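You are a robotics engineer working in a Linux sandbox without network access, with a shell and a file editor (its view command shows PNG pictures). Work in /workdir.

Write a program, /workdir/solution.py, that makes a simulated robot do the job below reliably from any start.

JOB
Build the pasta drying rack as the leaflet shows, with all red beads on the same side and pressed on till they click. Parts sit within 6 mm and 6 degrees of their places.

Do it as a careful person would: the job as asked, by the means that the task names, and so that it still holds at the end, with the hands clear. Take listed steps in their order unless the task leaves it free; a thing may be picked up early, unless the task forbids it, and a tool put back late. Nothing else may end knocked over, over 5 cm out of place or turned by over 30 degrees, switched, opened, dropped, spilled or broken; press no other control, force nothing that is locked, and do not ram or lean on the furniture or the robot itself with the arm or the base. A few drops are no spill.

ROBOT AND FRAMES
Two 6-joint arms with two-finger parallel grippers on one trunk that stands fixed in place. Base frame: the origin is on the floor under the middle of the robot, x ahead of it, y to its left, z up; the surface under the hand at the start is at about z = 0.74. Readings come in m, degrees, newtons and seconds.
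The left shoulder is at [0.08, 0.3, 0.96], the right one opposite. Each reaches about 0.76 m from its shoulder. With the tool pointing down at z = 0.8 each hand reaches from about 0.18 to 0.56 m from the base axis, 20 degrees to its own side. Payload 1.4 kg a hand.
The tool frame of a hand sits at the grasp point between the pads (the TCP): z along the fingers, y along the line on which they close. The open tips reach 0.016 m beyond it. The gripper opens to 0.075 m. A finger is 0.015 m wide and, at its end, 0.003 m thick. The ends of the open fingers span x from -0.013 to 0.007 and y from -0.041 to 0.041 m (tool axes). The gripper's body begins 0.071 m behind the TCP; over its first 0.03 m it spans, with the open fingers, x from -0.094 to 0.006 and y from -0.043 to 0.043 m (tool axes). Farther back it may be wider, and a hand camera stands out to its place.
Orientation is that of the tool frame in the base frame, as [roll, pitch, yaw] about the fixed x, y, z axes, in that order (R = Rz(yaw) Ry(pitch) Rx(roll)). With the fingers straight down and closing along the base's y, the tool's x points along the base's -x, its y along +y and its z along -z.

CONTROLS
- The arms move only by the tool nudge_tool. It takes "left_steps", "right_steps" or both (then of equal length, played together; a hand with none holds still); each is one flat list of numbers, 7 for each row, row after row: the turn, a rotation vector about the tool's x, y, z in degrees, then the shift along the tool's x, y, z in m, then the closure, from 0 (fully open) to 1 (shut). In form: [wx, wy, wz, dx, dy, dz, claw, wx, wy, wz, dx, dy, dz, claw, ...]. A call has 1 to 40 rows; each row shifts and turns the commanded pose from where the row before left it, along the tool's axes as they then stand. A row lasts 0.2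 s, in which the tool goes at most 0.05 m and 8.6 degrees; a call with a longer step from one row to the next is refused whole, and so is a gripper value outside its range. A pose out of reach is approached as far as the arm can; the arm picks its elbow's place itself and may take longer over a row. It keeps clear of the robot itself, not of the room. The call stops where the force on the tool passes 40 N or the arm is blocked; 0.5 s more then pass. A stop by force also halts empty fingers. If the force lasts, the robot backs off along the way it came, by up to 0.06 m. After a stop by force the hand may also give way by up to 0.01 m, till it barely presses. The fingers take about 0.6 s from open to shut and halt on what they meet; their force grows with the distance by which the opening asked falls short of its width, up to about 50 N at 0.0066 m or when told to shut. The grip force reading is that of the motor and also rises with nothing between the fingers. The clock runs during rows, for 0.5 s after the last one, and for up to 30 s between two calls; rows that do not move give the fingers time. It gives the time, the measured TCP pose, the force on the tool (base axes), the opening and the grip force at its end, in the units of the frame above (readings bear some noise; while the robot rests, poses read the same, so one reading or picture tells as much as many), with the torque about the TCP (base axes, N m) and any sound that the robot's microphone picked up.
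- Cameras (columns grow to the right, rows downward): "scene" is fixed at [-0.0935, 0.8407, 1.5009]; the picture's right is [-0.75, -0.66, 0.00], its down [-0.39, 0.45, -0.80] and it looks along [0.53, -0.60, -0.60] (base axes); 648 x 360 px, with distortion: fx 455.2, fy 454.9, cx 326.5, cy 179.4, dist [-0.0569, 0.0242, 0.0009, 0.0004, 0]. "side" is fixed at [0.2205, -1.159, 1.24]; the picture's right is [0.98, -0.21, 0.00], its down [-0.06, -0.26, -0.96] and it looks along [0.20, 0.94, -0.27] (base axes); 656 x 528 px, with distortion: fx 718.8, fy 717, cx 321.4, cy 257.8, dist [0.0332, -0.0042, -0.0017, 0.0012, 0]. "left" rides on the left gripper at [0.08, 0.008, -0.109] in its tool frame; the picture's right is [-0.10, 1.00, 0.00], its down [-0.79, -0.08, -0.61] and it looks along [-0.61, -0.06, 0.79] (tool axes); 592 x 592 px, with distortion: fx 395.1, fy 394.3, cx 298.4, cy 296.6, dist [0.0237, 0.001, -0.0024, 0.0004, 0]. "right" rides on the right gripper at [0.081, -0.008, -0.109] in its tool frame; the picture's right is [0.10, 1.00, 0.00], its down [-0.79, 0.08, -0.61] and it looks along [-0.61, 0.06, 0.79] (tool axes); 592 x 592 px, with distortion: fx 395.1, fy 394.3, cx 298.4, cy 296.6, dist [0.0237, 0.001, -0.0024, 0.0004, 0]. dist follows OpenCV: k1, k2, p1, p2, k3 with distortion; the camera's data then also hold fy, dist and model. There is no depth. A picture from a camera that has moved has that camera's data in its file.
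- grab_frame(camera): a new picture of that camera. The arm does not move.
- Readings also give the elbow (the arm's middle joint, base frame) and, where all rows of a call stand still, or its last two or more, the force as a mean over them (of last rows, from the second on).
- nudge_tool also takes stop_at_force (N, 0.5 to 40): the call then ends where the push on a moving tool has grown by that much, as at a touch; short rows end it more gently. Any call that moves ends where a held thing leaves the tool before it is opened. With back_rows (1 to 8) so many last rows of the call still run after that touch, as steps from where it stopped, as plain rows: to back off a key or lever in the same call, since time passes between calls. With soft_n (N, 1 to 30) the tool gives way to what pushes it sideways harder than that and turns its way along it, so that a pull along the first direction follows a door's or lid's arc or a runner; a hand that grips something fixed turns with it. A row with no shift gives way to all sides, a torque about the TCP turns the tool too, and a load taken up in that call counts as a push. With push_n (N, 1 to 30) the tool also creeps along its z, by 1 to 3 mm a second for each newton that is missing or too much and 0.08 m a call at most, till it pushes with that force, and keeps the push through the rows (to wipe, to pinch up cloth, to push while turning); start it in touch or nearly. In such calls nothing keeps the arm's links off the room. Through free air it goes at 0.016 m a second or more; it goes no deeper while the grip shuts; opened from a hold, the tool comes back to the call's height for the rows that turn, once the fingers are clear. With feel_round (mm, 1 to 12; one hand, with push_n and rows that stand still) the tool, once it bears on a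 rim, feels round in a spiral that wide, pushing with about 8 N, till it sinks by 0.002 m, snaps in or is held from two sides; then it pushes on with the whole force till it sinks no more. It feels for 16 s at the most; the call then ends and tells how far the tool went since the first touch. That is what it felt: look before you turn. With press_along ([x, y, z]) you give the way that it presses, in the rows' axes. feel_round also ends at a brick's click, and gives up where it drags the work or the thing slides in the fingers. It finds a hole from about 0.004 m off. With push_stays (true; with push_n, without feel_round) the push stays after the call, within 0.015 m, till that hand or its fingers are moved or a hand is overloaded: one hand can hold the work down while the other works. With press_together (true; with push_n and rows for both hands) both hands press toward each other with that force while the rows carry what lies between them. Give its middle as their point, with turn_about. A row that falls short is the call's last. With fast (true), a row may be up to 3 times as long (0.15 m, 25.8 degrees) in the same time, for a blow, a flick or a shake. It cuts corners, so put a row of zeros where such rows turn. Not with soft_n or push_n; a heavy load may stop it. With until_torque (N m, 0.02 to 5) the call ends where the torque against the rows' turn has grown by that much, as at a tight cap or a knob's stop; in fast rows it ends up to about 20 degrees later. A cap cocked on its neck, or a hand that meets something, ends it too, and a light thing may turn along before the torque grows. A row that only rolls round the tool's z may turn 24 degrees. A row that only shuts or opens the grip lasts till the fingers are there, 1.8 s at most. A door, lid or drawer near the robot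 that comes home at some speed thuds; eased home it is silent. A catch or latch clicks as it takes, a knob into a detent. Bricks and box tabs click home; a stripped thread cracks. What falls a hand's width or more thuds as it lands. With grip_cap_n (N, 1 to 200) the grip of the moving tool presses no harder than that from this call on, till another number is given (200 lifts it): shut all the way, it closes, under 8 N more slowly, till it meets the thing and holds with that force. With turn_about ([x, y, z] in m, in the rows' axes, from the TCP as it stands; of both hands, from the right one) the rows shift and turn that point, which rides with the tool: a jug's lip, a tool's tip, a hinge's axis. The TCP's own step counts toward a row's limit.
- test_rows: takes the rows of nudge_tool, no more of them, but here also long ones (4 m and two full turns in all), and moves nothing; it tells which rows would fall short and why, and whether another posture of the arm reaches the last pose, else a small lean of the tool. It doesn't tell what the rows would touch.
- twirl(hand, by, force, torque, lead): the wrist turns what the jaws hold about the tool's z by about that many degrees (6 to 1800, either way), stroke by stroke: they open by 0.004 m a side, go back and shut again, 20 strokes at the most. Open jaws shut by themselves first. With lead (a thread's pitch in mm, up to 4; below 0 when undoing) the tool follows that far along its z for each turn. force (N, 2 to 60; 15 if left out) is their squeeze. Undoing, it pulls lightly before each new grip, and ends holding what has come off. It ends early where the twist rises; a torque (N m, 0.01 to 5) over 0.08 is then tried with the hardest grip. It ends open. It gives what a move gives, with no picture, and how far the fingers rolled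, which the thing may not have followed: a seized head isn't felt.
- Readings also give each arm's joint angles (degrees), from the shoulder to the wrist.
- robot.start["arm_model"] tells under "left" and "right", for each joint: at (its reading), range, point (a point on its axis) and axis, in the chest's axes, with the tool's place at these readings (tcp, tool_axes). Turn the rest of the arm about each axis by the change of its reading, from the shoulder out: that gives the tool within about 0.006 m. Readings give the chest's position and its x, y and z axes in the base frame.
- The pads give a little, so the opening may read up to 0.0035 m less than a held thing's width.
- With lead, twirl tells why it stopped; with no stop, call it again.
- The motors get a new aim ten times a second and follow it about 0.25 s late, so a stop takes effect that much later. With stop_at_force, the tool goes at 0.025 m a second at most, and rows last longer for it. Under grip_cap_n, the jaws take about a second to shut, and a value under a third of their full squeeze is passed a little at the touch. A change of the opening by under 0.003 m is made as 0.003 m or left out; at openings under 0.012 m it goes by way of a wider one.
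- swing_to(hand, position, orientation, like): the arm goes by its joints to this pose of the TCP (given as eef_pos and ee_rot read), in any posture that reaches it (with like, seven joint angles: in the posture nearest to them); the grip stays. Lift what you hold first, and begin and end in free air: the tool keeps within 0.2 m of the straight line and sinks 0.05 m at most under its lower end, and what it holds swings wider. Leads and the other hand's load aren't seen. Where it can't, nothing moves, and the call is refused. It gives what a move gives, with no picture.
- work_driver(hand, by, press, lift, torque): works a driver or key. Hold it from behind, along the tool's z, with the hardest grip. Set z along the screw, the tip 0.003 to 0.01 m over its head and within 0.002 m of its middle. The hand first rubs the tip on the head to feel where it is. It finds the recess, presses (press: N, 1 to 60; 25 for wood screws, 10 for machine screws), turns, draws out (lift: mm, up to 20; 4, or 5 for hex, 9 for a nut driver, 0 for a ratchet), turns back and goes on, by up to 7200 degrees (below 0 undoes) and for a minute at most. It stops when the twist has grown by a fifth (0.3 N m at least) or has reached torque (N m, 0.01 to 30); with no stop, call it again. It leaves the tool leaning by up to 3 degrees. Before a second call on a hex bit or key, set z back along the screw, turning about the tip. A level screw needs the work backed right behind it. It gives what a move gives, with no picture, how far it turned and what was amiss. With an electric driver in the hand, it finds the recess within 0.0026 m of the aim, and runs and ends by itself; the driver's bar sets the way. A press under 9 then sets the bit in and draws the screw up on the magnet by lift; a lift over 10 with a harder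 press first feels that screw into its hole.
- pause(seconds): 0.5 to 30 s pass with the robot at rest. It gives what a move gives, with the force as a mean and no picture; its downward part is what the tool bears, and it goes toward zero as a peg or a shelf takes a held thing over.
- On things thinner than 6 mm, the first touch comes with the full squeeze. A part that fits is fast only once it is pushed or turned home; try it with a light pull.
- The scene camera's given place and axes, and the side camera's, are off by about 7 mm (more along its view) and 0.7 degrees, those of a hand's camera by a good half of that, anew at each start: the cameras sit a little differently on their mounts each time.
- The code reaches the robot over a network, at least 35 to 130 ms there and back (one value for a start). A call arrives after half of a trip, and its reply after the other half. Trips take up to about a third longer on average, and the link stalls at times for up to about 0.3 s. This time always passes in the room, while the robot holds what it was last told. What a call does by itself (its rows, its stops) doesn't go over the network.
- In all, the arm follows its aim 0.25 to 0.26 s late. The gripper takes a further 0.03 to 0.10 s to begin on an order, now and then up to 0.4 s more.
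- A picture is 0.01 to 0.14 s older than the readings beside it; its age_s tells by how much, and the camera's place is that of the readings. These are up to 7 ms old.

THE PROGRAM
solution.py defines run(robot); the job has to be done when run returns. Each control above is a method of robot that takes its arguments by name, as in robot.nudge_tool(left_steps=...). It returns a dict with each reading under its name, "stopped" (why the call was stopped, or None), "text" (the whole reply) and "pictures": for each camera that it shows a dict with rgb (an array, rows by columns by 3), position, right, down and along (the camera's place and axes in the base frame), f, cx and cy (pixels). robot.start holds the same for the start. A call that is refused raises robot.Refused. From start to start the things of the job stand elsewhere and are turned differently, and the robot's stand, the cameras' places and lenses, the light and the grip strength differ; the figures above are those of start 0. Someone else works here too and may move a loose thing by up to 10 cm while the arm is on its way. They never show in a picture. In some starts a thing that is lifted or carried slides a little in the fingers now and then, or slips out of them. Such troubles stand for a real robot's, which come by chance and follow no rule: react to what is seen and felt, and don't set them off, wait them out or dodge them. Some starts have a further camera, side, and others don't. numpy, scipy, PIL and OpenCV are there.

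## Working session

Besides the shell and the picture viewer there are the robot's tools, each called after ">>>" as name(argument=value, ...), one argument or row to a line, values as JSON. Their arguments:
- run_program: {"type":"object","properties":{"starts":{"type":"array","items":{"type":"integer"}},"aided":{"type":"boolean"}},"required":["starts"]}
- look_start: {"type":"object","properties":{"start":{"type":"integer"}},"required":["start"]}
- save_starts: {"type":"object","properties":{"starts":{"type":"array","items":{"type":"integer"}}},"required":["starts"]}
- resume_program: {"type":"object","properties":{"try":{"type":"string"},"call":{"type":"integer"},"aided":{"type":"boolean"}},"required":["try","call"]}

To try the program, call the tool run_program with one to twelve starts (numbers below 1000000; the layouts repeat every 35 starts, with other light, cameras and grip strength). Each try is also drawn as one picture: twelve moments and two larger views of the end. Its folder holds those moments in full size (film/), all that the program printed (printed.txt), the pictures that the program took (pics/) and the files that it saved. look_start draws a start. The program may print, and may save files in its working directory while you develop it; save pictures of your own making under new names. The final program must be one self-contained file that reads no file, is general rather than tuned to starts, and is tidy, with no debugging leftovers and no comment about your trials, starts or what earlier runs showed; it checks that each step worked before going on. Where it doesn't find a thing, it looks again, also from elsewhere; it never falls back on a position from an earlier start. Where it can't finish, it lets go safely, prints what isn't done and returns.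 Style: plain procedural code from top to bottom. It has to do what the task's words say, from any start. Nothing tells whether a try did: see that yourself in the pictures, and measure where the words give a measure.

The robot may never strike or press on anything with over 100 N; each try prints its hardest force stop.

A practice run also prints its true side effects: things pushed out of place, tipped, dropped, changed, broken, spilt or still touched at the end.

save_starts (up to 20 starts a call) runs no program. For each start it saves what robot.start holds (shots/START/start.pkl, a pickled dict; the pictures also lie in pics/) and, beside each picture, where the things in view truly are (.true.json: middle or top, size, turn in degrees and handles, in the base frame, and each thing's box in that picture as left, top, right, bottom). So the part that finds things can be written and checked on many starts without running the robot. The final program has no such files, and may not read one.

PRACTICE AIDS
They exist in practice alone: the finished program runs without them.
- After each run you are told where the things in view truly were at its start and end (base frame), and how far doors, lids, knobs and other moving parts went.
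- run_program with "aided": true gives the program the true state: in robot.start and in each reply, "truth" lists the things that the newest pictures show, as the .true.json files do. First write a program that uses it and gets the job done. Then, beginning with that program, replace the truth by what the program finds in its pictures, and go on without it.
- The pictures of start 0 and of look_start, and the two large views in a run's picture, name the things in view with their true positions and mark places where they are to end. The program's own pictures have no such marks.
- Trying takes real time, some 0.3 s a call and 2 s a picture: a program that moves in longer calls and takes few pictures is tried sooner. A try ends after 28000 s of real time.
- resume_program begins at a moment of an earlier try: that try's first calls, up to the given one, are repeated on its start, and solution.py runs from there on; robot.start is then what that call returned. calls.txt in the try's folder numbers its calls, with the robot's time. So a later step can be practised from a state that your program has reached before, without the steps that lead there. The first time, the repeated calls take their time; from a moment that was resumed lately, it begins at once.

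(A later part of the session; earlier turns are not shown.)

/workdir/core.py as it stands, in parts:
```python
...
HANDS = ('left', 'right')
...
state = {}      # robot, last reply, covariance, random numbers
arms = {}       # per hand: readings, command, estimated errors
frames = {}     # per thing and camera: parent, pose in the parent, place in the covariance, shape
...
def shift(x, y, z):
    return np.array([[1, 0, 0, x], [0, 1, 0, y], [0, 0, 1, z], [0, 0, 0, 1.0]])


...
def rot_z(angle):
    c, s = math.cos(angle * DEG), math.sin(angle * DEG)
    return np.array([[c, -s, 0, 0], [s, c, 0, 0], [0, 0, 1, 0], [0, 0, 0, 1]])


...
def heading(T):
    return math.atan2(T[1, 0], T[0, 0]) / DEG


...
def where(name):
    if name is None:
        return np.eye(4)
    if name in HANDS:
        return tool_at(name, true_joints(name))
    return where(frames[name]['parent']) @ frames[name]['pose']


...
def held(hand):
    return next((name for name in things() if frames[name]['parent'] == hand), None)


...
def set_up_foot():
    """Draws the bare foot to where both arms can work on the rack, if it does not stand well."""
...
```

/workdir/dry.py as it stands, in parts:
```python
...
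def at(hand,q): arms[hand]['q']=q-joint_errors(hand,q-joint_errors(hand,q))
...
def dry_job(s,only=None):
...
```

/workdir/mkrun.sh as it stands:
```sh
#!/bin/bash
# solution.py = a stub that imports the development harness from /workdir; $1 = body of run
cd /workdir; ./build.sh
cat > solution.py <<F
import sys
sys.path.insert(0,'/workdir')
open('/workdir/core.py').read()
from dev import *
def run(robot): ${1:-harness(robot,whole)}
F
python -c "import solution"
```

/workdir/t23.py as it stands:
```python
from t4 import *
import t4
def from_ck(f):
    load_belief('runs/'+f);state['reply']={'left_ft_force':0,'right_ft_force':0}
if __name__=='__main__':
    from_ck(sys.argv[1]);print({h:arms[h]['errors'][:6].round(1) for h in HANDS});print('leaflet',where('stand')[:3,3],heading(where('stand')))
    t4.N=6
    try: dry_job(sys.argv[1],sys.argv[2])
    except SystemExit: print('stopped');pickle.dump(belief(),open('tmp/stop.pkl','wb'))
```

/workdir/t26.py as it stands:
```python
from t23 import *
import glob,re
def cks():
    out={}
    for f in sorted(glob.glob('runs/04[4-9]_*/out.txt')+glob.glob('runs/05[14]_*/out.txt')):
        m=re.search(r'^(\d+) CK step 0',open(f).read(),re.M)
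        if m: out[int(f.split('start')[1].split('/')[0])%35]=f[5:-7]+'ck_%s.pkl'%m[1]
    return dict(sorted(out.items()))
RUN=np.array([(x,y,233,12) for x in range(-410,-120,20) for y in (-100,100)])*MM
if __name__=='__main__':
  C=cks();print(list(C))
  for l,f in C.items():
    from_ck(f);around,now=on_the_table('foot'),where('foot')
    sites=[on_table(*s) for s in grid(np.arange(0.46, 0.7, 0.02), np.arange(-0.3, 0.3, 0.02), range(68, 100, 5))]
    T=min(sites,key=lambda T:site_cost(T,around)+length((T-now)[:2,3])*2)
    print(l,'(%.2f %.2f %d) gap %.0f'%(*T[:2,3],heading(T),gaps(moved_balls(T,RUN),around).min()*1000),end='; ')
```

View /workdir/tmp/m.png

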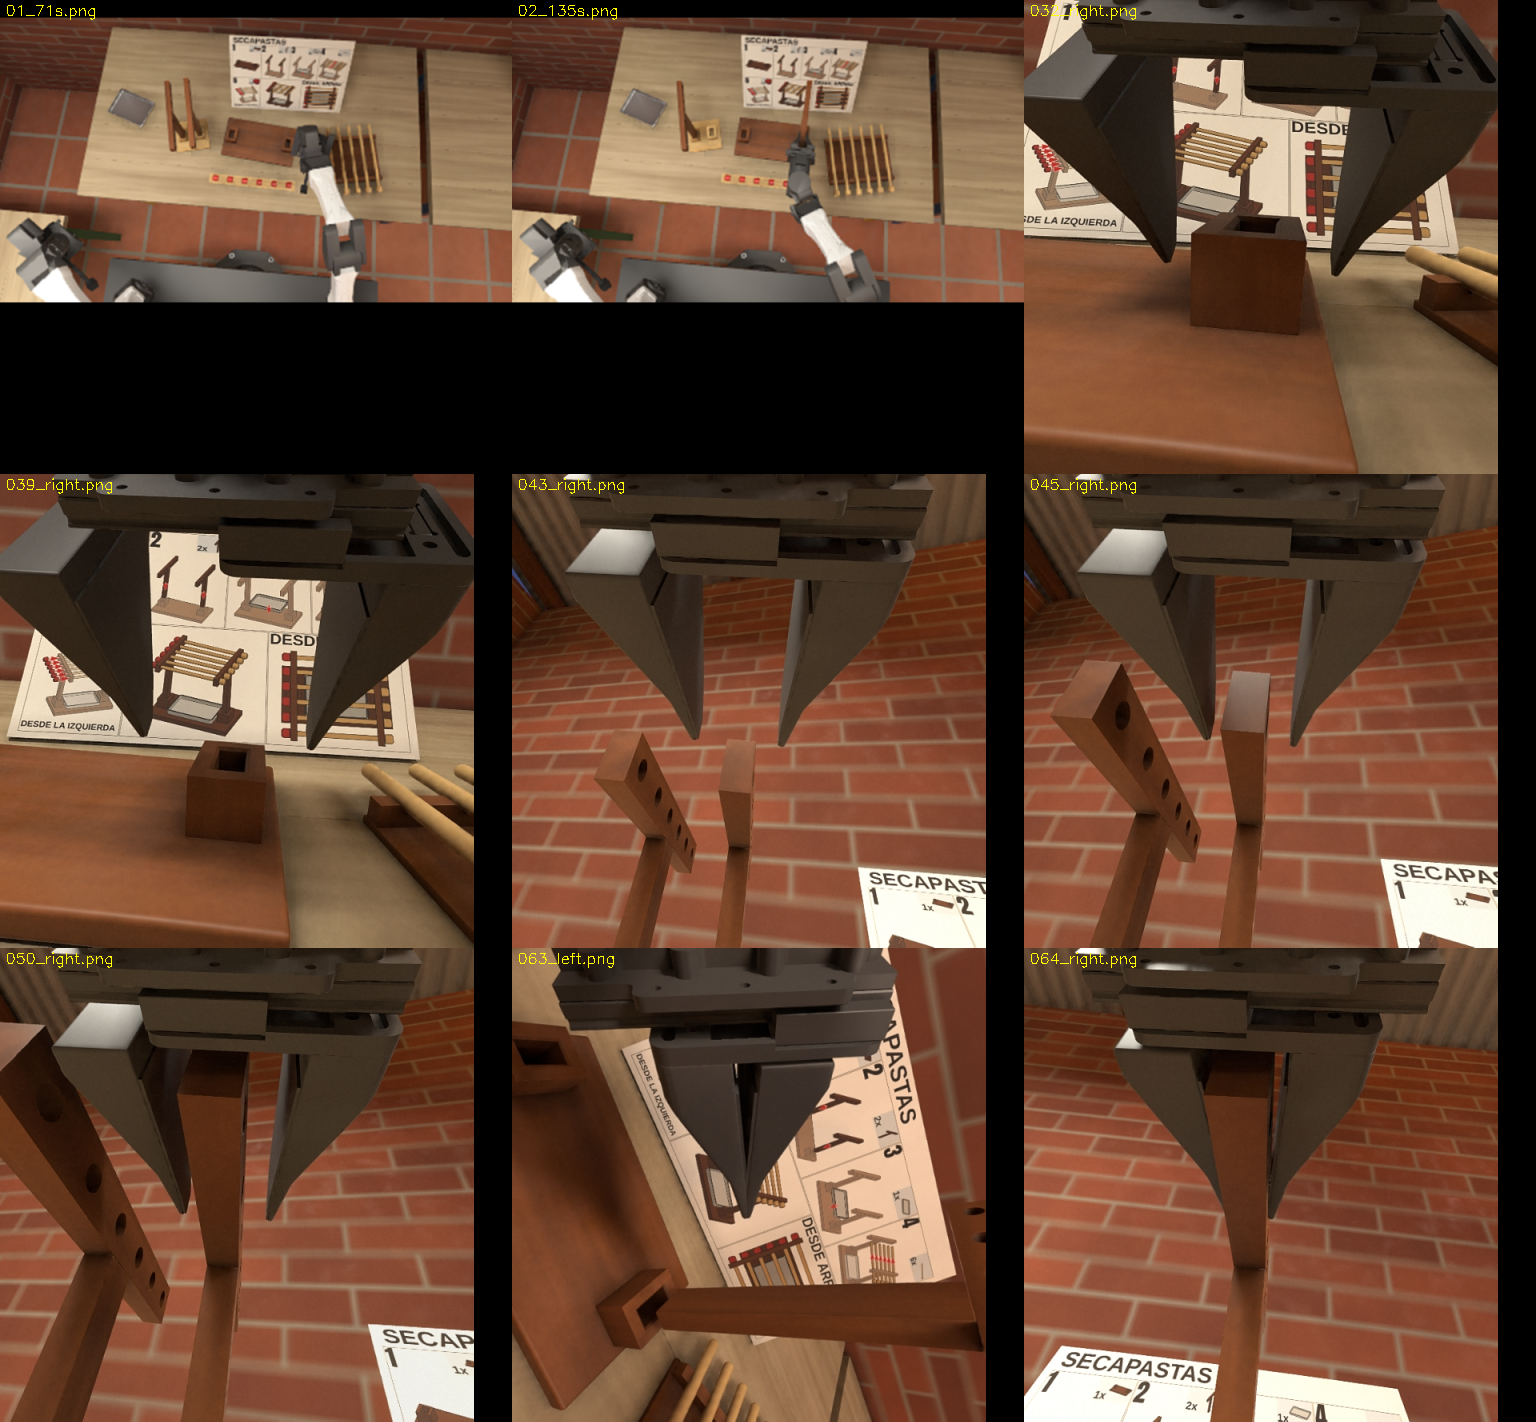

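```bash
cd /workdir && cat > t29.py <<'E'
# planning on all layouts with random wrist offsets and a slightly misplaced foot; no way finding
from t26 import *
import dry
t4.STOP=False;t4.N=0;core.choose=t4._ch
def jump(hand,q,*a):
    if not held(hand): arms[hand]['width']=(1-arms[hand]['closure'])*.075
    at(hand,q)
core.travel=jump
seed=int(sys.argv[1]);rng=np.random.default_rng(seed);C=cks()
for l in ([int(x) for x in sys.argv[2:]] or list(C)):
    if l==9: continue
    from_ck(C[l])
    for h in HANDS: arms[h]['errors']=arms[h]['errors'].copy();arms[h]['errors'][3:6]=rng.normal(size=3)*3.2
    try: core.set_up_foot()
    except Failed as e: print(l,'foot',e);continue
    frames['foot']['pose']=frames['foot']['pose']@shift(*rng.normal(size=2)*.005,0)@rot_z(rng.normal()*2);state['site']=where('foot')
    dry_job('%d %s (%.2f %.2f %d)'%(l,np.r_[arms['left']['errors'][3:6],arms['right']['errors'][3:6]].round().astype(int),*where('foot')[:2,3],heading(where('foot'))%180),'UTRB')
E
./mkrun.sh && (nohup nice -n 19 python t29.py 1 > tmp/mc1.txt 2>&1 &); sleep 100; cat tmp/mc1.txt
```

```text
0 [ 1  3  1 -4  3  1] (0.59 0.07 83) U1 U0 T2.0/0.7[8] R3h R3h R2 R3h R2 R1 B4 B3 B3 B3 B3 B3 28s
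1 [ 1  0  2 -2 -1 -2] (0.57 0.02 82) U1 U0 T0.7/0.2[0] R1 R0 R0 R1 R1 R1 B3 B4 B3 B3 B3 B3 30s
```

>>> run_program(
  starts=[169,170,173],
)

```text
start 169: the program ran to its end; ended at 2298 s after 929 calls; force stops 0; side effects: none; picture: runs/055_start169/film.png
truly, at the start (base frame, m): pasta rack foot middle [0.565, 0.137, 0.766], turned -92.0 degrees; flour tray middle [0.621, 0.613, 0.749], turned 117.0 degrees; rack upright middle [0.607, 0.412, 0.867], turned -75.0 degrees; rack upright middle [0.623, 0.35, 0.867], turned -75.0 degrees; drying rod middle [0.512, -0.049, 0.763], turned -97.0 degrees; drying rod middle [0.508, -0.089, 0.763], turned -97.0 degrees; drying rod middle [0.503, -0.129, 0.763], turned -97.0 degrees; drying rod middle [0.498, -0.168, 0.763], turned -97.0 degrees; drying rod middle [0.494, -0.208, 0.763], turned -97.0 degrees; drying rod middle [0.489, -0.248, 0.763], turned -97.0 degrees; end bead middle [0.41, 0.385, 0.757], turned 172.0 degrees; end bead middle [0.403, 0.331, 0.757], turned 172.0 degrees; end bead middle [0.397, 0.277, 0.757], turned 172.0 degrees; end bead middle [0.39, 0.224, 0.757], turned 172.0 degrees; end bead middle [0.383, 0.17, 0.757], turned 172.0 degrees; end bead middle [0.377, 0.117, 0.757], turned -7.0 degrees
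truly, at the end (base frame, m): pasta rack foot middle [0.587, 0.137, 0.766], turned -92.0 degrees; flour tray middle [0.588, 0.136, 0.767], turned 88.0 degrees; rack upright middle [0.584, 0.033, 0.873], turned -92.0 degrees; rack upright middle [0.59, 0.24, 0.873], turned -91.0 degrees; drying rod middle [0.687, 0.131, 0.972], turned -1.0 degrees; drying rod middle [0.647, 0.131, 0.972], turned -2.0 degrees; drying rod middle [0.607, 0.133, 0.972], turned -2.0 degrees; drying rod middle [0.567, 0.134, 0.972], turned -2.0 degrees; drying rod middle [0.527, 0.139, 0.972], turned -2.0 degrees; drying rod middle [0.487, 0.141, 0.972], turned -2.0 degrees; end bead middle [0.491, 0.269, 0.972], turned 178.0 degrees; end bead middle [0.531, 0.267, 0.972], turned 178.0 degrees; end bead middle [0.651, 0.26, 0.972], turned 179.0 degrees; end bead middle [0.571, 0.263, 0.972], turned 178.0 degrees; end bead middle [0.611, 0.262, 0.972], turned 178.0 degrees; end bead middle [0.69, 0.26, 0.972], turned 179.0 degrees

start 170: the program ran to its end; ended at 2802 s after 1185 calls; force stops 0; side effects: none; picture: runs/055_start170/film.png
truly, at the start (base frame, m): pasta rack foot middle [0.502, -0.191, 0.766], turned -41.0 degrees; flour tray middle [0.767, 0.169, 0.749], turned 41.0 degrees; rack upright middle [0.584, 0.053, 0.867], turned -123.0 degrees; rack upright middle [0.549, 0.0, 0.867], turned -123.0 degrees; drying rod middle [0.334, -0.395, 0.763], turned -136.0 degrees; drying rod middle [0.305, -0.423, 0.763], turned -136.0 degrees; drying rod middle [0.276, -0.45, 0.763], turned -136.0 degrees; drying rod middle [0.247, -0.478, 0.763], turned -136.0 degrees; drying rod middle [0.218, -0.505, 0.763], turned -136.0 degrees; drying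 rod middle [0.189, -0.533, 0.763], turned -136.0 degrees; end bead middle [0.398, -0.018, 0.757], turned 137.0 degrees; end bead middle [0.361, -0.057, 0.757], turned 137.0 degrees; end bead middle [0.324, -0.097, 0.757], turned 137.0 degrees; end bead middle [0.287, -0.136, 0.757], turned 137.0 degrees; end bead middle [0.251, -0.176, 0.757], turned 137.0 degrees; end bead middle [0.215, -0.216, 0.757], turned -42.0 degrees
truly, at the end (base frame, m): pasta rack foot middle [0.497, -0.196, 0.766], turned -109.0 degrees; flour tray middle [0.495, -0.199, 0.767], turned 71.0 degrees; rack upright middle [0.463, -0.295, 0.873], turned -108.0 degrees; rack upright middle [0.531, -0.098, 0.873], turned -108.0 degrees; drying rod middle [0.591, -0.23, 0.972], turned -19.0 degrees; drying rod middle [0.553, -0.217, 0.972], turned -19.0 degrees; drying rod middle [0.515, -0.207, 0.972], turned -19.0 degrees; drying rod middle [0.439, -0.182, 0.972], turned -19.0 degrees; drying rod middle [0.401, -0.167, 0.972], turned -19.0 degrees; drying rod middle [0.477, -0.192, 0.972], turned -19.0 degrees; end bead middle [0.519, -0.071, 0.972], turned 161.0 degrees; end bead middle [0.633, -0.108, 0.972], turned 161.0 degrees; end bead middle [0.481, -0.061, 0.972], turned 161.0 degrees; end bead middle [0.557, -0.086, 0.972], turned 161.0 degrees; end bead middle [0.595, -0.095, 0.972], turned 161.0 degrees; end bead middle [0.443, -0.045, 0.972], turned 161.0 degrees
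Trying again, as the left camera has no view of the rod 5.
Trying again, as the left camera has no view of the rod 5.
Trying again, as the left camera has no view of the rod 5.
Trying again, as the upright 1 is not seen where it should be.
Trying again, as the upright 1 is not seen where it should be.
Trying again, as the rod 3 is not seen where it should be.
Trying again, as the rod 1 is stuck.
Trying again, as the rod 1 is stuck.

start 173: the program ran to its end; ended at 2081 s after 900 calls; force stops 0; side effects: none; picture: runs/055_start173/film.png
truly, at the start (base frame, m): pasta rack foot middle [0.499, 0.057, 0.766], turned -97.0 degrees; flour tray middle [0.507, 0.49, 0.749], turned -3.0 degrees; rack upright middle [0.558, 0.326, 0.867], turned -84.0 degrees; rack upright middle [0.565, 0.263, 0.867], turned -84.0 degrees; drying rod middle [0.493, -0.184, 0.763], turned -82.0 degrees; drying rod middle [0.499, -0.223, 0.763], turned -82.0 degrees; drying rod middle [0.504, -0.263, 0.763], turned -82.0 degrees; drying rod middle [0.51, -0.302, 0.763], turned -82.0 degrees; drying rod middle [0.516, -0.342, 0.763], turned -82.0 degrees; drying rod middle [0.521, -0.382, 0.763], turned -82.0 degrees; end bead middle [0.368, 0.307, 0.757], turned 175.0 degrees; end bead middle [0.363, 0.253, 0.757], turned 175.0 degrees; end bead middle [0.359, 0.199, 0.757], turned 175.0 degrees; end bead middle [0.354, 0.145, 0.757], turned 175.0 degrees; end bead middle [0.35, 0.091, 0.757], turned 175.0 degrees; end bead middle [0.347, 0.037, 0.757], turned -4.0 degrees
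truly, at the end (base frame, m): pasta rack foot middle [0.554, 0.048, 0.766], turned -92.0 degrees; flour tray middle [0.555, 0.048, 0.767], turned -92.0 degrees; rack upright middle [0.557, 0.153, 0.873], turned -90.0 degrees; rack upright middle [0.551, -0.056, 0.873], turned -92.0 degrees; drying rod middle [0.654, 0.043, 0.972], turned -2.0 degrees; drying rod middle [0.614, 0.044, 0.972], turned -2.0 degrees; drying rod middle [0.574, 0.045, 0.972], turned -1.0 degrees; drying rod middle [0.534, 0.046, 0.972], turned -1.0 degrees; drying rod middle [0.495, 0.046, 0.972], turned -1.0 degrees; drying rod middle [0.454, 0.049, 0.972], turned -2.0 degrees; end bead middle [0.458, 0.177, 0.972], turned 178.0 degrees; end bead middle [0.617, 0.173, 0.972], turned 178.0 degrees; end bead middle [0.658, 0.171, 0.972], turned 178.0 degrees; end bead middle [0.537, 0.175, 0.972], turned 179.0 degrees; end bead middle [0.498, 0.174, 0.972], turned 178.0 degrees; end bead middle [0.578, 0.174, 0.972], turned 178.0 degrees
```

```bash
cd /workdir && cp final_053.py solution.py; cat tmp/mc1.txt; grep -E "TROUBLE|FAILED|DROPPED|Traceback|STEP" runs/055_start170/out.txt | cut -c1-110 | tr '\n' ';'; grep -c "press True" runs/055_*/out.txt
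```

```text
0 [ 1  3  1 -4  3  1] (0.59 0.07 83) U1 U0 T2.0/0.7[8] R3h R3h R2 R3h R2 R1 B4 B3 B3 B3 B3 B3 28s
1 [ 1  0  2 -2 -1 -2] (0.57 0.02 82) U1 U0 T0.7/0.2[0] R1 R0 R0 R1 R1 R1 B3 B4 B3 B3 B3 B3 30s
2 [-3 -1  0 -1  4  3] (0.58 0.10 87) U0 U0 T0.8/0.2[0] R1 R1 R0 R0 R0 R1 B3 B3 B3 B3 B3 B3 25s
3 [-1  1  1  7 -4 -1] (0.56 0.03 85) U1 U0 T0.9/0.3[0] R1 R1 R1 R1 R1 R1 B3 B3 B3 B3 B3 B3 22s
4 [-2 -5  1  0 -4 -2] (0.54 0.10 87) U0 U0 T0.7/0.2[0] R0 R0 R0 R0 R0 R0 B3 B3 B3 B3 B3 B2 30s
5 [ 0  0 -2  2  3  1] (0.59 0.11 86) U0 U0 T4.0/4.8/1.3/0.7[8] R1 R1 R0 R0 R0 R1 B4 B4 B4 B3 B3 B3 38s
6 [ 3 -3  3  0 -4 -1] (0.55 0.06 86) U0 U0 T0.7/0.1[0] R3h R3h R3 R3 R3h R2 B3 B3 B3 B2 B2 B2 29s
7 [-4  1 -1  1  2 -5] (0.59 0.10 87) U0 U0 T0.8/0.3[0] R1 R0 R0 R0 R0 R1 B3 B3 B3 B3 B3 B3 26s
8 [-3  2  1  3 -1 -5] (0.65 0.03 94) U2 U0 T2.0/1.4[16] R3h R2h R2h R2 R1 R1 B5 B4 B4 B3 B3 B3 27s
10 [ 1 -5 -4  3  2 -2] (0.56 0.12 88) U0 U0 T4.0/4.8/0.7/0.1[0] R1 R0 R0 R0 R0 R0 B3 B3 B3 B3 B2 B2 26s
11 [ 3  1  0 -1  3 -7] (0.57 0.15 90) U0 U0 T0.7/0.2[0] R1 R0 R0 R0 R0 R0 B3 B3 B3 B3 B3 B3 29s
12 [ 1 -2  3  0  2  4] (0.52 -0.06 74) U1 U0 T0.9/0.3[0] R1 R1 R2 R2 R2 R1 B3 B3 B3 B3 B2 B2 24s
13 [ 6  0 -2  0 -1  3] (0.60 0.09 86) U1 U0 T4.0/4.8/1.3/0.7[8] R1 R1 R1 R0 R0 R0 B4 B4 B3 B3 B2 B3 30s
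14 [ 2 -3  2  5 -5 -8] (0.58 0.00 80) U1 U0 T1.4/0.8[8] R1 R0 R1 R1 R1 R1 B4 B3 B3 B3 B3 B3 30s
15 [-4  2 -3 -2 -1  2] (0.56 -0.03 77) U1 U0 T1.3/0.8[8] R1 R1 R1 R1 R1 R1 B3 B3 B3 B3 B3 B2 20s
16 [-3 -1 -3  0 -4 -3] (0.60 -0.04 82) U2 U0 T2.1/1.5[16] R1 R1 R1 R1 R1 R1 B4 B3 B3 B3 B3 B3 24s
17 [ 2 -1 -1  1  1 -4] (0.55 -0.06 75) U1 U0 T1.5/1.0[8] R1 R1 R1 R1 R1 R1 B4 B3 B3 B3 B3 B3 26s
19 [-3 -1  5 -4  1 -7] (0.58 0.04 82) U1 U0 T4.0/3.8/1.1/0.5[0] R0 R0 R0 R1 R1 R1 B3 B3 B3 B3 B3 B3 25s
20 [-2  1  2  2  6  1] (0.59 0.06 88) U1 U0 T1.1/0.3[0] R1 R1 R1 R1 R1 R1 B3 B3 B3 B3 B3 B3 35s
21 [ 0  0  1 -5  3 -2] (0.57 0.00 85) U1 U0 T1.1/0.5[0] R1 R1 R1 R1 R1 R1 B3 B3 B3 B3 B2 B2 21s
22 [ 2  1 -3  9  3 -4] (0.57 -0.00 79) U1 U0 T1.4/0.8[8] R1 R1 R1 R2 R2 R1 B4 B3 B3 B3 B3 B3 22s
23 [ 1 -1  4  3 -9  0] (0.60 0.11 88) U0 U0 T1.4/0.2[0] R1 R1 R1 R0 R0 R1 B3 B4 B3 B3 B3 B3 28s
24 [ 2 -3  6  6 -3  1] (0.60 0.06 85) U1 U0 T1.4/0.7[8] R1 R1 R0 R0 R1 R1 B3 B3 B3 B3 B3 B3 23s
25 [ 6 -3 -1  2 -2 -1] (0.55 0.04 80) U0 U0 T0.7/0.2[0] R3h R3h R3 R2 R2 R1 B3 B3 B3 B3 B2 B2 32s
26 [-1 -1 -1  0 -1  2] (0.58 0.05 81) U0 U0 T0.9/0.2[0] R1 R1 R0 R1 R1 R1 B3 B3 B3 B3 B2 B2 22s
28 [-2 -4  2 -4 -2  1] (0.56 0.09 83) U0 U0 T0.7/0.2[0] R3h R2 R3h R2 R2 R1 B4 B3 B3 B3 B2 B2 32s
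29 [ 1  1 -5  2 -2 -4] (0.59 0.14 88) U0 U0 T2.4/0.2[0] R1 R0 R0 R0 R0 R0 B4 B4 B4 B3 B4 B4 26s
30 [-5  6 -2 -5  2 -1] (0.50 -0.20 67) U2 U1 T4.0/10.1/4.3/2.2[24] R3h R4h R4h R5h R5h R5h B5 B4 B4 B4 B4 B3 37s
31 [ 1 -2  2 -2 -3  0] (0.63 -0.01 86) U2 U0 T4.0/6.7/2.0/1.5[16] R1 R1 R1 R1 R1 R1 B4 B3 B4 B4 B4 B3 25s
32 [ 2 -6 -3  0 -4  0] (0.58 0.04 86) U1 U0 T3.3/1.3[8] R1 R1 R1 R1 R1 R1 B3 B3 B3 B3 B2 B2 20s
33 [-2  1 -8 10 -2 -2] (0.56 0.04 79) U0 U0 T0.8/0.2[0] R0 R0 R0 R0 R1 R1 B5 B4 B3 B3 B3 B3 35s
0 STEP 0 survey;15 STEP 1 set_up_foot;42 STEP 2 fit_upright -1;87 STEP 3 fit_upright 1;132 STEP 4 place_tray 3.5 3.5 4 4.5;180 STEP 5 fit_rod 0;191 TROUBLE the left camera has no view of the rod 5;192 TROUBLE the left camera has no view of the rod 5;193 TROUBLE the left camera has no view of the rod 5;291 STEP 6 fit_rod 1;339 TROUBLE the upright 1 is not seen where it should be;400 STEP 7 fit_rod 2;465 TROUBLE the upright 1 is not seen where it should be;473 TROUBLE the rod 3 is not seen where it should be;526 STEP 8 fit_rod 3;606 STEP 9 fit_rod 4;704 STEP 10 fit_rod 5;742 TROUBLE the rod 1 is stuck;766 TROUBLE the rod 1 is stuck;861 STEP 11 fit_bead 0;913 STEP 12 fit_bead 1;976 STEP 13 fit_bead 2;1027 STEP 14 fit_bead 3;1076 STEP 15 fit_bead 4;1127 STEP 16 fit_bead 5;1177 STEP 17 place_tray 6;1182 STEP 18 park left;1184 STEP 19 park right;runs/055_start169/out.txt:6
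runs/055_start170/out.txt:6
runs/055_start173/out.txt:6
```

```bash
cd /workdir && f=runs/055_start170/out.txt; awk '($1>=186&&$1<=206)||($1>=318&&$1<=350)||($1>=448&&$1<=486)||($1>=728&&$1<=772)' $f | grep -v "CK \|doubt" | cut -c1-165
```

```text
187   look r cradle:0.76/291 d0.5/0.0 rod5:0.79/87 d0.0/0.0
188   width 0.0214
190   look r rod5:0.68/61 d0.5/0.3
190 choose 2.07 17
190 spin -80 88
191 TROUBLE the left camera has no view of the rod 5
191 choose 2.07 17
191 spin -80 88
192 TROUBLE the left camera has no view of the rod 5
192 choose 2.07 17
192 spin -80 88
193 TROUBLE the left camera has no view of the rod 5
193 choose 2.07 17
193 spin -80 88
197   look rl rod5:0.84/62,0.77/52 d0.2/0.3 foot:0.00/0,0.93/432 d1.0/0.1 upright0:0.00/0,0.95/314 d0.1/0.2
202   look rl rod5:0.81/63,0.66/66 d0.2/0.3 foot:0.00/0,0.82/537 d0.3/0.0 upright0:0.00/0,0.79/419 d0.0/0.1
206   surprise 1.4
320   look rl rod4:0.69/113,0.78/83 d0.5/0.1 foot:0.65/234,0.68/522 d0.3/0.0 upright0:0.81/64,0.65/429 d0.1/0.6
320   at 30 [-3.1  1.1 -0.4  0.1  0.2  0. ]
323   look rl rod4:0.85/88,0.75/97 d0.2/0.1 foot:0.61/381,0.76/517 d0.4/0.0 upright0:0.69/170,0.73/425 d0.0/0.3
323   at 88 [-0.1 -0.  -0.3 -0.6  0.3  0.1]
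327   wide foot 4 0.21 0.55
327   look rl foot:0.51/600,0.50/629 d9.4/0.5 upright0:0.58/394,0.44/535 d0.0/0.1 rod4:0.81/161,0.84/115 d19.8/6.5
327 choose 0.77 27
329   look r foot:0.54/524 d0.3/0.1 upright0:0.57/236 d0.1/0.1 rod4:0.78/97 d0.5/0.1
331   look r foot:0.55/507 d0.2/0.2 upright0:0.64/235 d0.1/0.1 rod4:0.80/101 d0.6/0.2
335   look r foot:0.54/433 d0.3/0.1 upright0:0.69/218 d0.1/0.0 rod4:0.82/95 d0.1/0.1
336   width 0.0214
339   look rl rod4:0.84/70,0.71/89 d0.6/0.2 foot:0.40/312,0.36/665 d0.2/0.0 upright1:0.12/12,0.18/299 d0.0/0.0
339 TROUBLE the upright 1 is not seen where it should be
345 guess foot 0.69 [ 0.49 -0.2   0.74]
347   look rl foot:0.58/524,0.68/742 d0.2/0.0 upright0:0.68/239,0.62/351 d0.0/0.1 rod4:0.74/98,0.61/91 d0.2/0.1
347 choose 0.78 27
349   look r foot:0.76/512 d0.3/0.0 upright0:0.86/231 d0.0/0.1 rod4:0.89/98 d0.1/0.0
449   look rl rod3:0.86/112,0.75/86 d0.3/0.3 foot:0.77/317,0.60/407 d0.1/0.2 upright0:0.82/120,0.57/363 d0.1/0.9
449   at 88 [-4.2  0.8 -0.8 -0.   0.4 -0.1]
453   wide foot 1 0.23 0.56
453   look rl foot:0.62/635,0.54/540 d7.2/0.1 upright0:0.65/405,0.51/475 d0.1/0.2 rod3:0.78/186,0.76/104 d17.6/5.9
453 choose 0.91 20
455   look r foot:0.62/527 d0.2/0.0 upright0:0.72/259 d0.0/0.0 rod3:0.78/101 d0.1/0.0
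457   look r foot:0.57/474 d0.1/0.0 upright0:0.69/223 d0.0/0.0 rod3:0.77/95 d0.1/0.1
460   look r foot:0.57/404 d0.2/0.0 upright0:0.70/212 d0.0/0.0 rod3:0.75/94 d0.0/0.0
462   width 0.0214
465   look rl rod3:0.78/75,0.71/43 d0.9/0.4 foot:0.47/258,0.42/619 d0.2/0.1 upright1:0.00/0,0.19/182 d0.0/0.0
465 TROUBLE the upright 1 is not seen where it should be
471 guess foot 0.68 [ 0.49 -0.2   0.74]
473   look rl foot:0.61/527,0.27/658 d0.3/0.0 upright0:0.60/254,0.25/456 d0.0/0.0 rod3:0.79/99,0.16/51 d0.5/0.2
473 TROUBLE the rod 3 is not seen where it should be
477 guess foot 0.67 [ 0.49 -0.2   0.74]
479   look rl foot:0.63/527,0.61/583 d0.5/0.1 upright0:0.67/250,0.63/385 d0.1/0.1 rod3:0.71/100,0.77/43 d0.4/0.2
479 choose 0.91 20
481   look r foot:0.68/524 d0.4/0.1 upright0:0.76/251 d0.0/0.0 rod3:0.70/99 d0.3/0.2
483   look r foot:0.63/480 d0.2/0.0 upright0:0.74/230 d0.0/0.0 rod3:0.73/98 d0.2/0.1
486   look r foot:0.64/404 d0.2/0.0 upright0:0.74/212 d0.0/0.0 rod3:0.79/95 d0.1/0.1
729   surprise 2.7
732   look rl rod1:0.87/98,0.79/19 d0.3/0.1 foot:0.84/93,0.81/497 d0.1/0.0 upright0:0.81/42,0.82/120 d0.0/0.1
732   surprise 0.3
734   pushed [ 7.7 -1.   0.1 -0.3  0.  -0.1]
736   look rl rod1:0.88/98,0.77/21 d0.5/0.2 foot:0.85/122,0.79/479 d0.2/0.1 upright0:0.81/54,0.84/118 d0.0/0.1
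736   seen [ 8.3 -0.6  0.7 -0.3 -0.1 -0.2] aim [ 1.5 -2.5  0.3 -0.4  0.2 -0.1]
739   look rl rod1:0.90/97,0.74/18 d2.3/0.4 foot:0.86/165,0.69/499 d1.8/0.2 upright0:0.78/74,0.70/146 d0.2/0.1
739   at 30 [-1.9  0.8  0.3 -0.2 -0.2  0. ]
742   wide upright 0 1 0.55 0.74
742   look rl rod1:0.90/97,0.72/13 d0.6/0.2 foot:0.68/304,0.76/446 d0.1/0.2 upright0:0.71/101,0.73/155 d0.1/1.8
742   at 88 [-20.6   1.7  -2.9  -0.    3.3   0. ]
742 TROUBLE the rod 1 is stuck
743 choose 2.56 8
743 spin -40 88
746   look rl rod1:0.88/95,0.81/26 d4.2/1.9 foot:0.77/43,0.83/448 d1.0/0.1 upright0:0.58/14,0.89/129 d0.1/1.7
751   look rl rod1:0.93/95,0.81/21 d0.9/0.3 foot:0.84/111,0.85/444 d0.6/0.1 upright0:0.80/51,0.88/128 d0.1/0.1
753   surprise 3.2
756   look rl rod1:0.89/95,0.63/70 d0.1/0.1 foot:0.85/105,0.78/185 d0.0/0.0 upright0:0.80/49,0.75/146 d0.0/0.0
756   surprise 0.3
758   pushed [ 7.6  0.2  0.4  0.1 -0.1 -0. ]
760   look rl rod1:0.87/94,0.70/69 d0.3/0.1 foot:0.83/133,0.77/184 d0.1/0.1 upright0:0.78/60,0.74/145 d0.0/0.1
760   seen [ 7.7 -0.  -0.3  0.2 -0.1  0.1] aim [ 1.  -1.8  0.2 -0.3  0.2 -0.1]
763   look rl rod1:0.94/93,0.65/75 d0.3/0.1 foot:0.87/188,0.79/177 d0.1/0.1 upright0:0.83/81,0.76/138 d0.0/0.1
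763   at 30 [-1.1  0.6 -0.5  0.1 -0.1 -0.2]
766   look rl rod1:0.92/94,0.72/81 d0.6/0.2 foot:0.81/365,0.70/127 d1.8/0.1 upright0:0.77/112,0.69/102 d0.1/0.8
766   at 88 [-14.1   1.9  -1.7   0.    2.    0.1]
766 TROUBLE the rod 1 is stuck
767 choose 2.34 8
767 spin -50 88
771   look rl rod1:0.84/98,0.68/52 d0.9/0.5 foot:0.80/78,0.77/171 d1.5/0.5 upright0:0.81/32,0.73/130 d0.1/1.0
```

```bash
cd /workdir && ls && wc -l src/*.py && cat build.sh && cat strip.py | head -80
```

```text
__pycache__
build.sh
bundle.py
cal1.py
cal2.py
cal3.py
cal4.py
cal5.py
cal6.py
cal7.py
coll.py
core.py
dev.py
devtools.py
dry.py
e1.py
e2.py
final.py
final_053.py
inject_drop.py
kin.py
kin0.py
mkdev.sh
mkrun.sh
mont.py
o.sh
pics
plot.py
refit.py
runs
shares.py
shots
solution.py
src
src_033
src_034
src_039
src_040
src_044
src_049
src_051
src_053
start0
strip.py
sub.py
survey.py
t.py
t10.py
t11.py
t12.py
t13.py
t14.py
t15.py
t16.py
t17.py
t18.py
t19.py
t2.py
t20.py
t21.py
t22.py
t23.py
t24.py
t25.py
t26.py
t27.py
t28.py
t29.py
t3.py
t4.py
t7.py
t8.py
t9.py
tmp
top.py
tr.py
v.py
v2.py
vis0.py
z.py
zoom.py
   118 src/a_geometry.py
    96 src/b_arms.py
   195 src/c_belief.py
    76 src/d_shapes.py
    80 src/e_room.py
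   231 src/f_vision.py
   142 src/g_motion.py
    59 src/h_travel.py
   218 src/i_finding.py
   169 src/j_looking.py
   206 src/k_handling.py
    94 src/l_foot.py
   112 src/m_uprights.py
   134 src/n_tray.py
   275 src/o_rods.py
   133 src/p_beads.py
   119 src/q_job.py
  2457 total
#!/bin/bash
cd /workdir; cat src/[a-z]_*.py | sed -e :a -e '/^\n*$/{$d;N;ba' -e '}' > core.py
"""core.py -> final.py without the development lines"""
import ast,re,collections
src=open('/workdir/core.py').read().split('\n')
out=[l for l in src if not re.match(r'\s*(log|checkpoint)\(',l)]
text='\n'.join(out);tree=ast.parse(text)
assert not re.search(r'\b(log|checkpoint)\(',text.replace('np.log(',''))
uses=collections.Counter(n.id for n in ast.walk(tree) if isinstance(n,ast.Name) and isinstance(n.ctx,ast.Load))
for n in tree.body:
    names=[n.name] if isinstance(n,(ast.FunctionDef,ast.ClassDef)) else [x.id for t in n.targets for x in ast.walk(t) if isinstance(x,ast.Name) and isinstance(x.ctx,ast.Store)] if isinstance(n,ast.Assign) else []
    for k in names:
        if not uses[k] and k!='run': print('unused',k)
    if isinstance(n,ast.FunctionDef):
        ld={x.id for x in ast.walk(n) if isinstance(x,ast.Name) and isinstance(x.ctx,ast.Load)}
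        st={x.id for x in ast.walk(n) if isinstance(x,ast.Name) and isinstance(x.ctx,ast.Store)}|{a.arg for x in ast.walk(n) if isinstance(x,ast.arguments) for a in x.args}
        if st-ld-{'_'}: print('unused in',n.name,st-ld-{'_'})
open('/workdir/final.py','w').write(text)
print(len(out),'lines, longest',max(map(len,out)))
```

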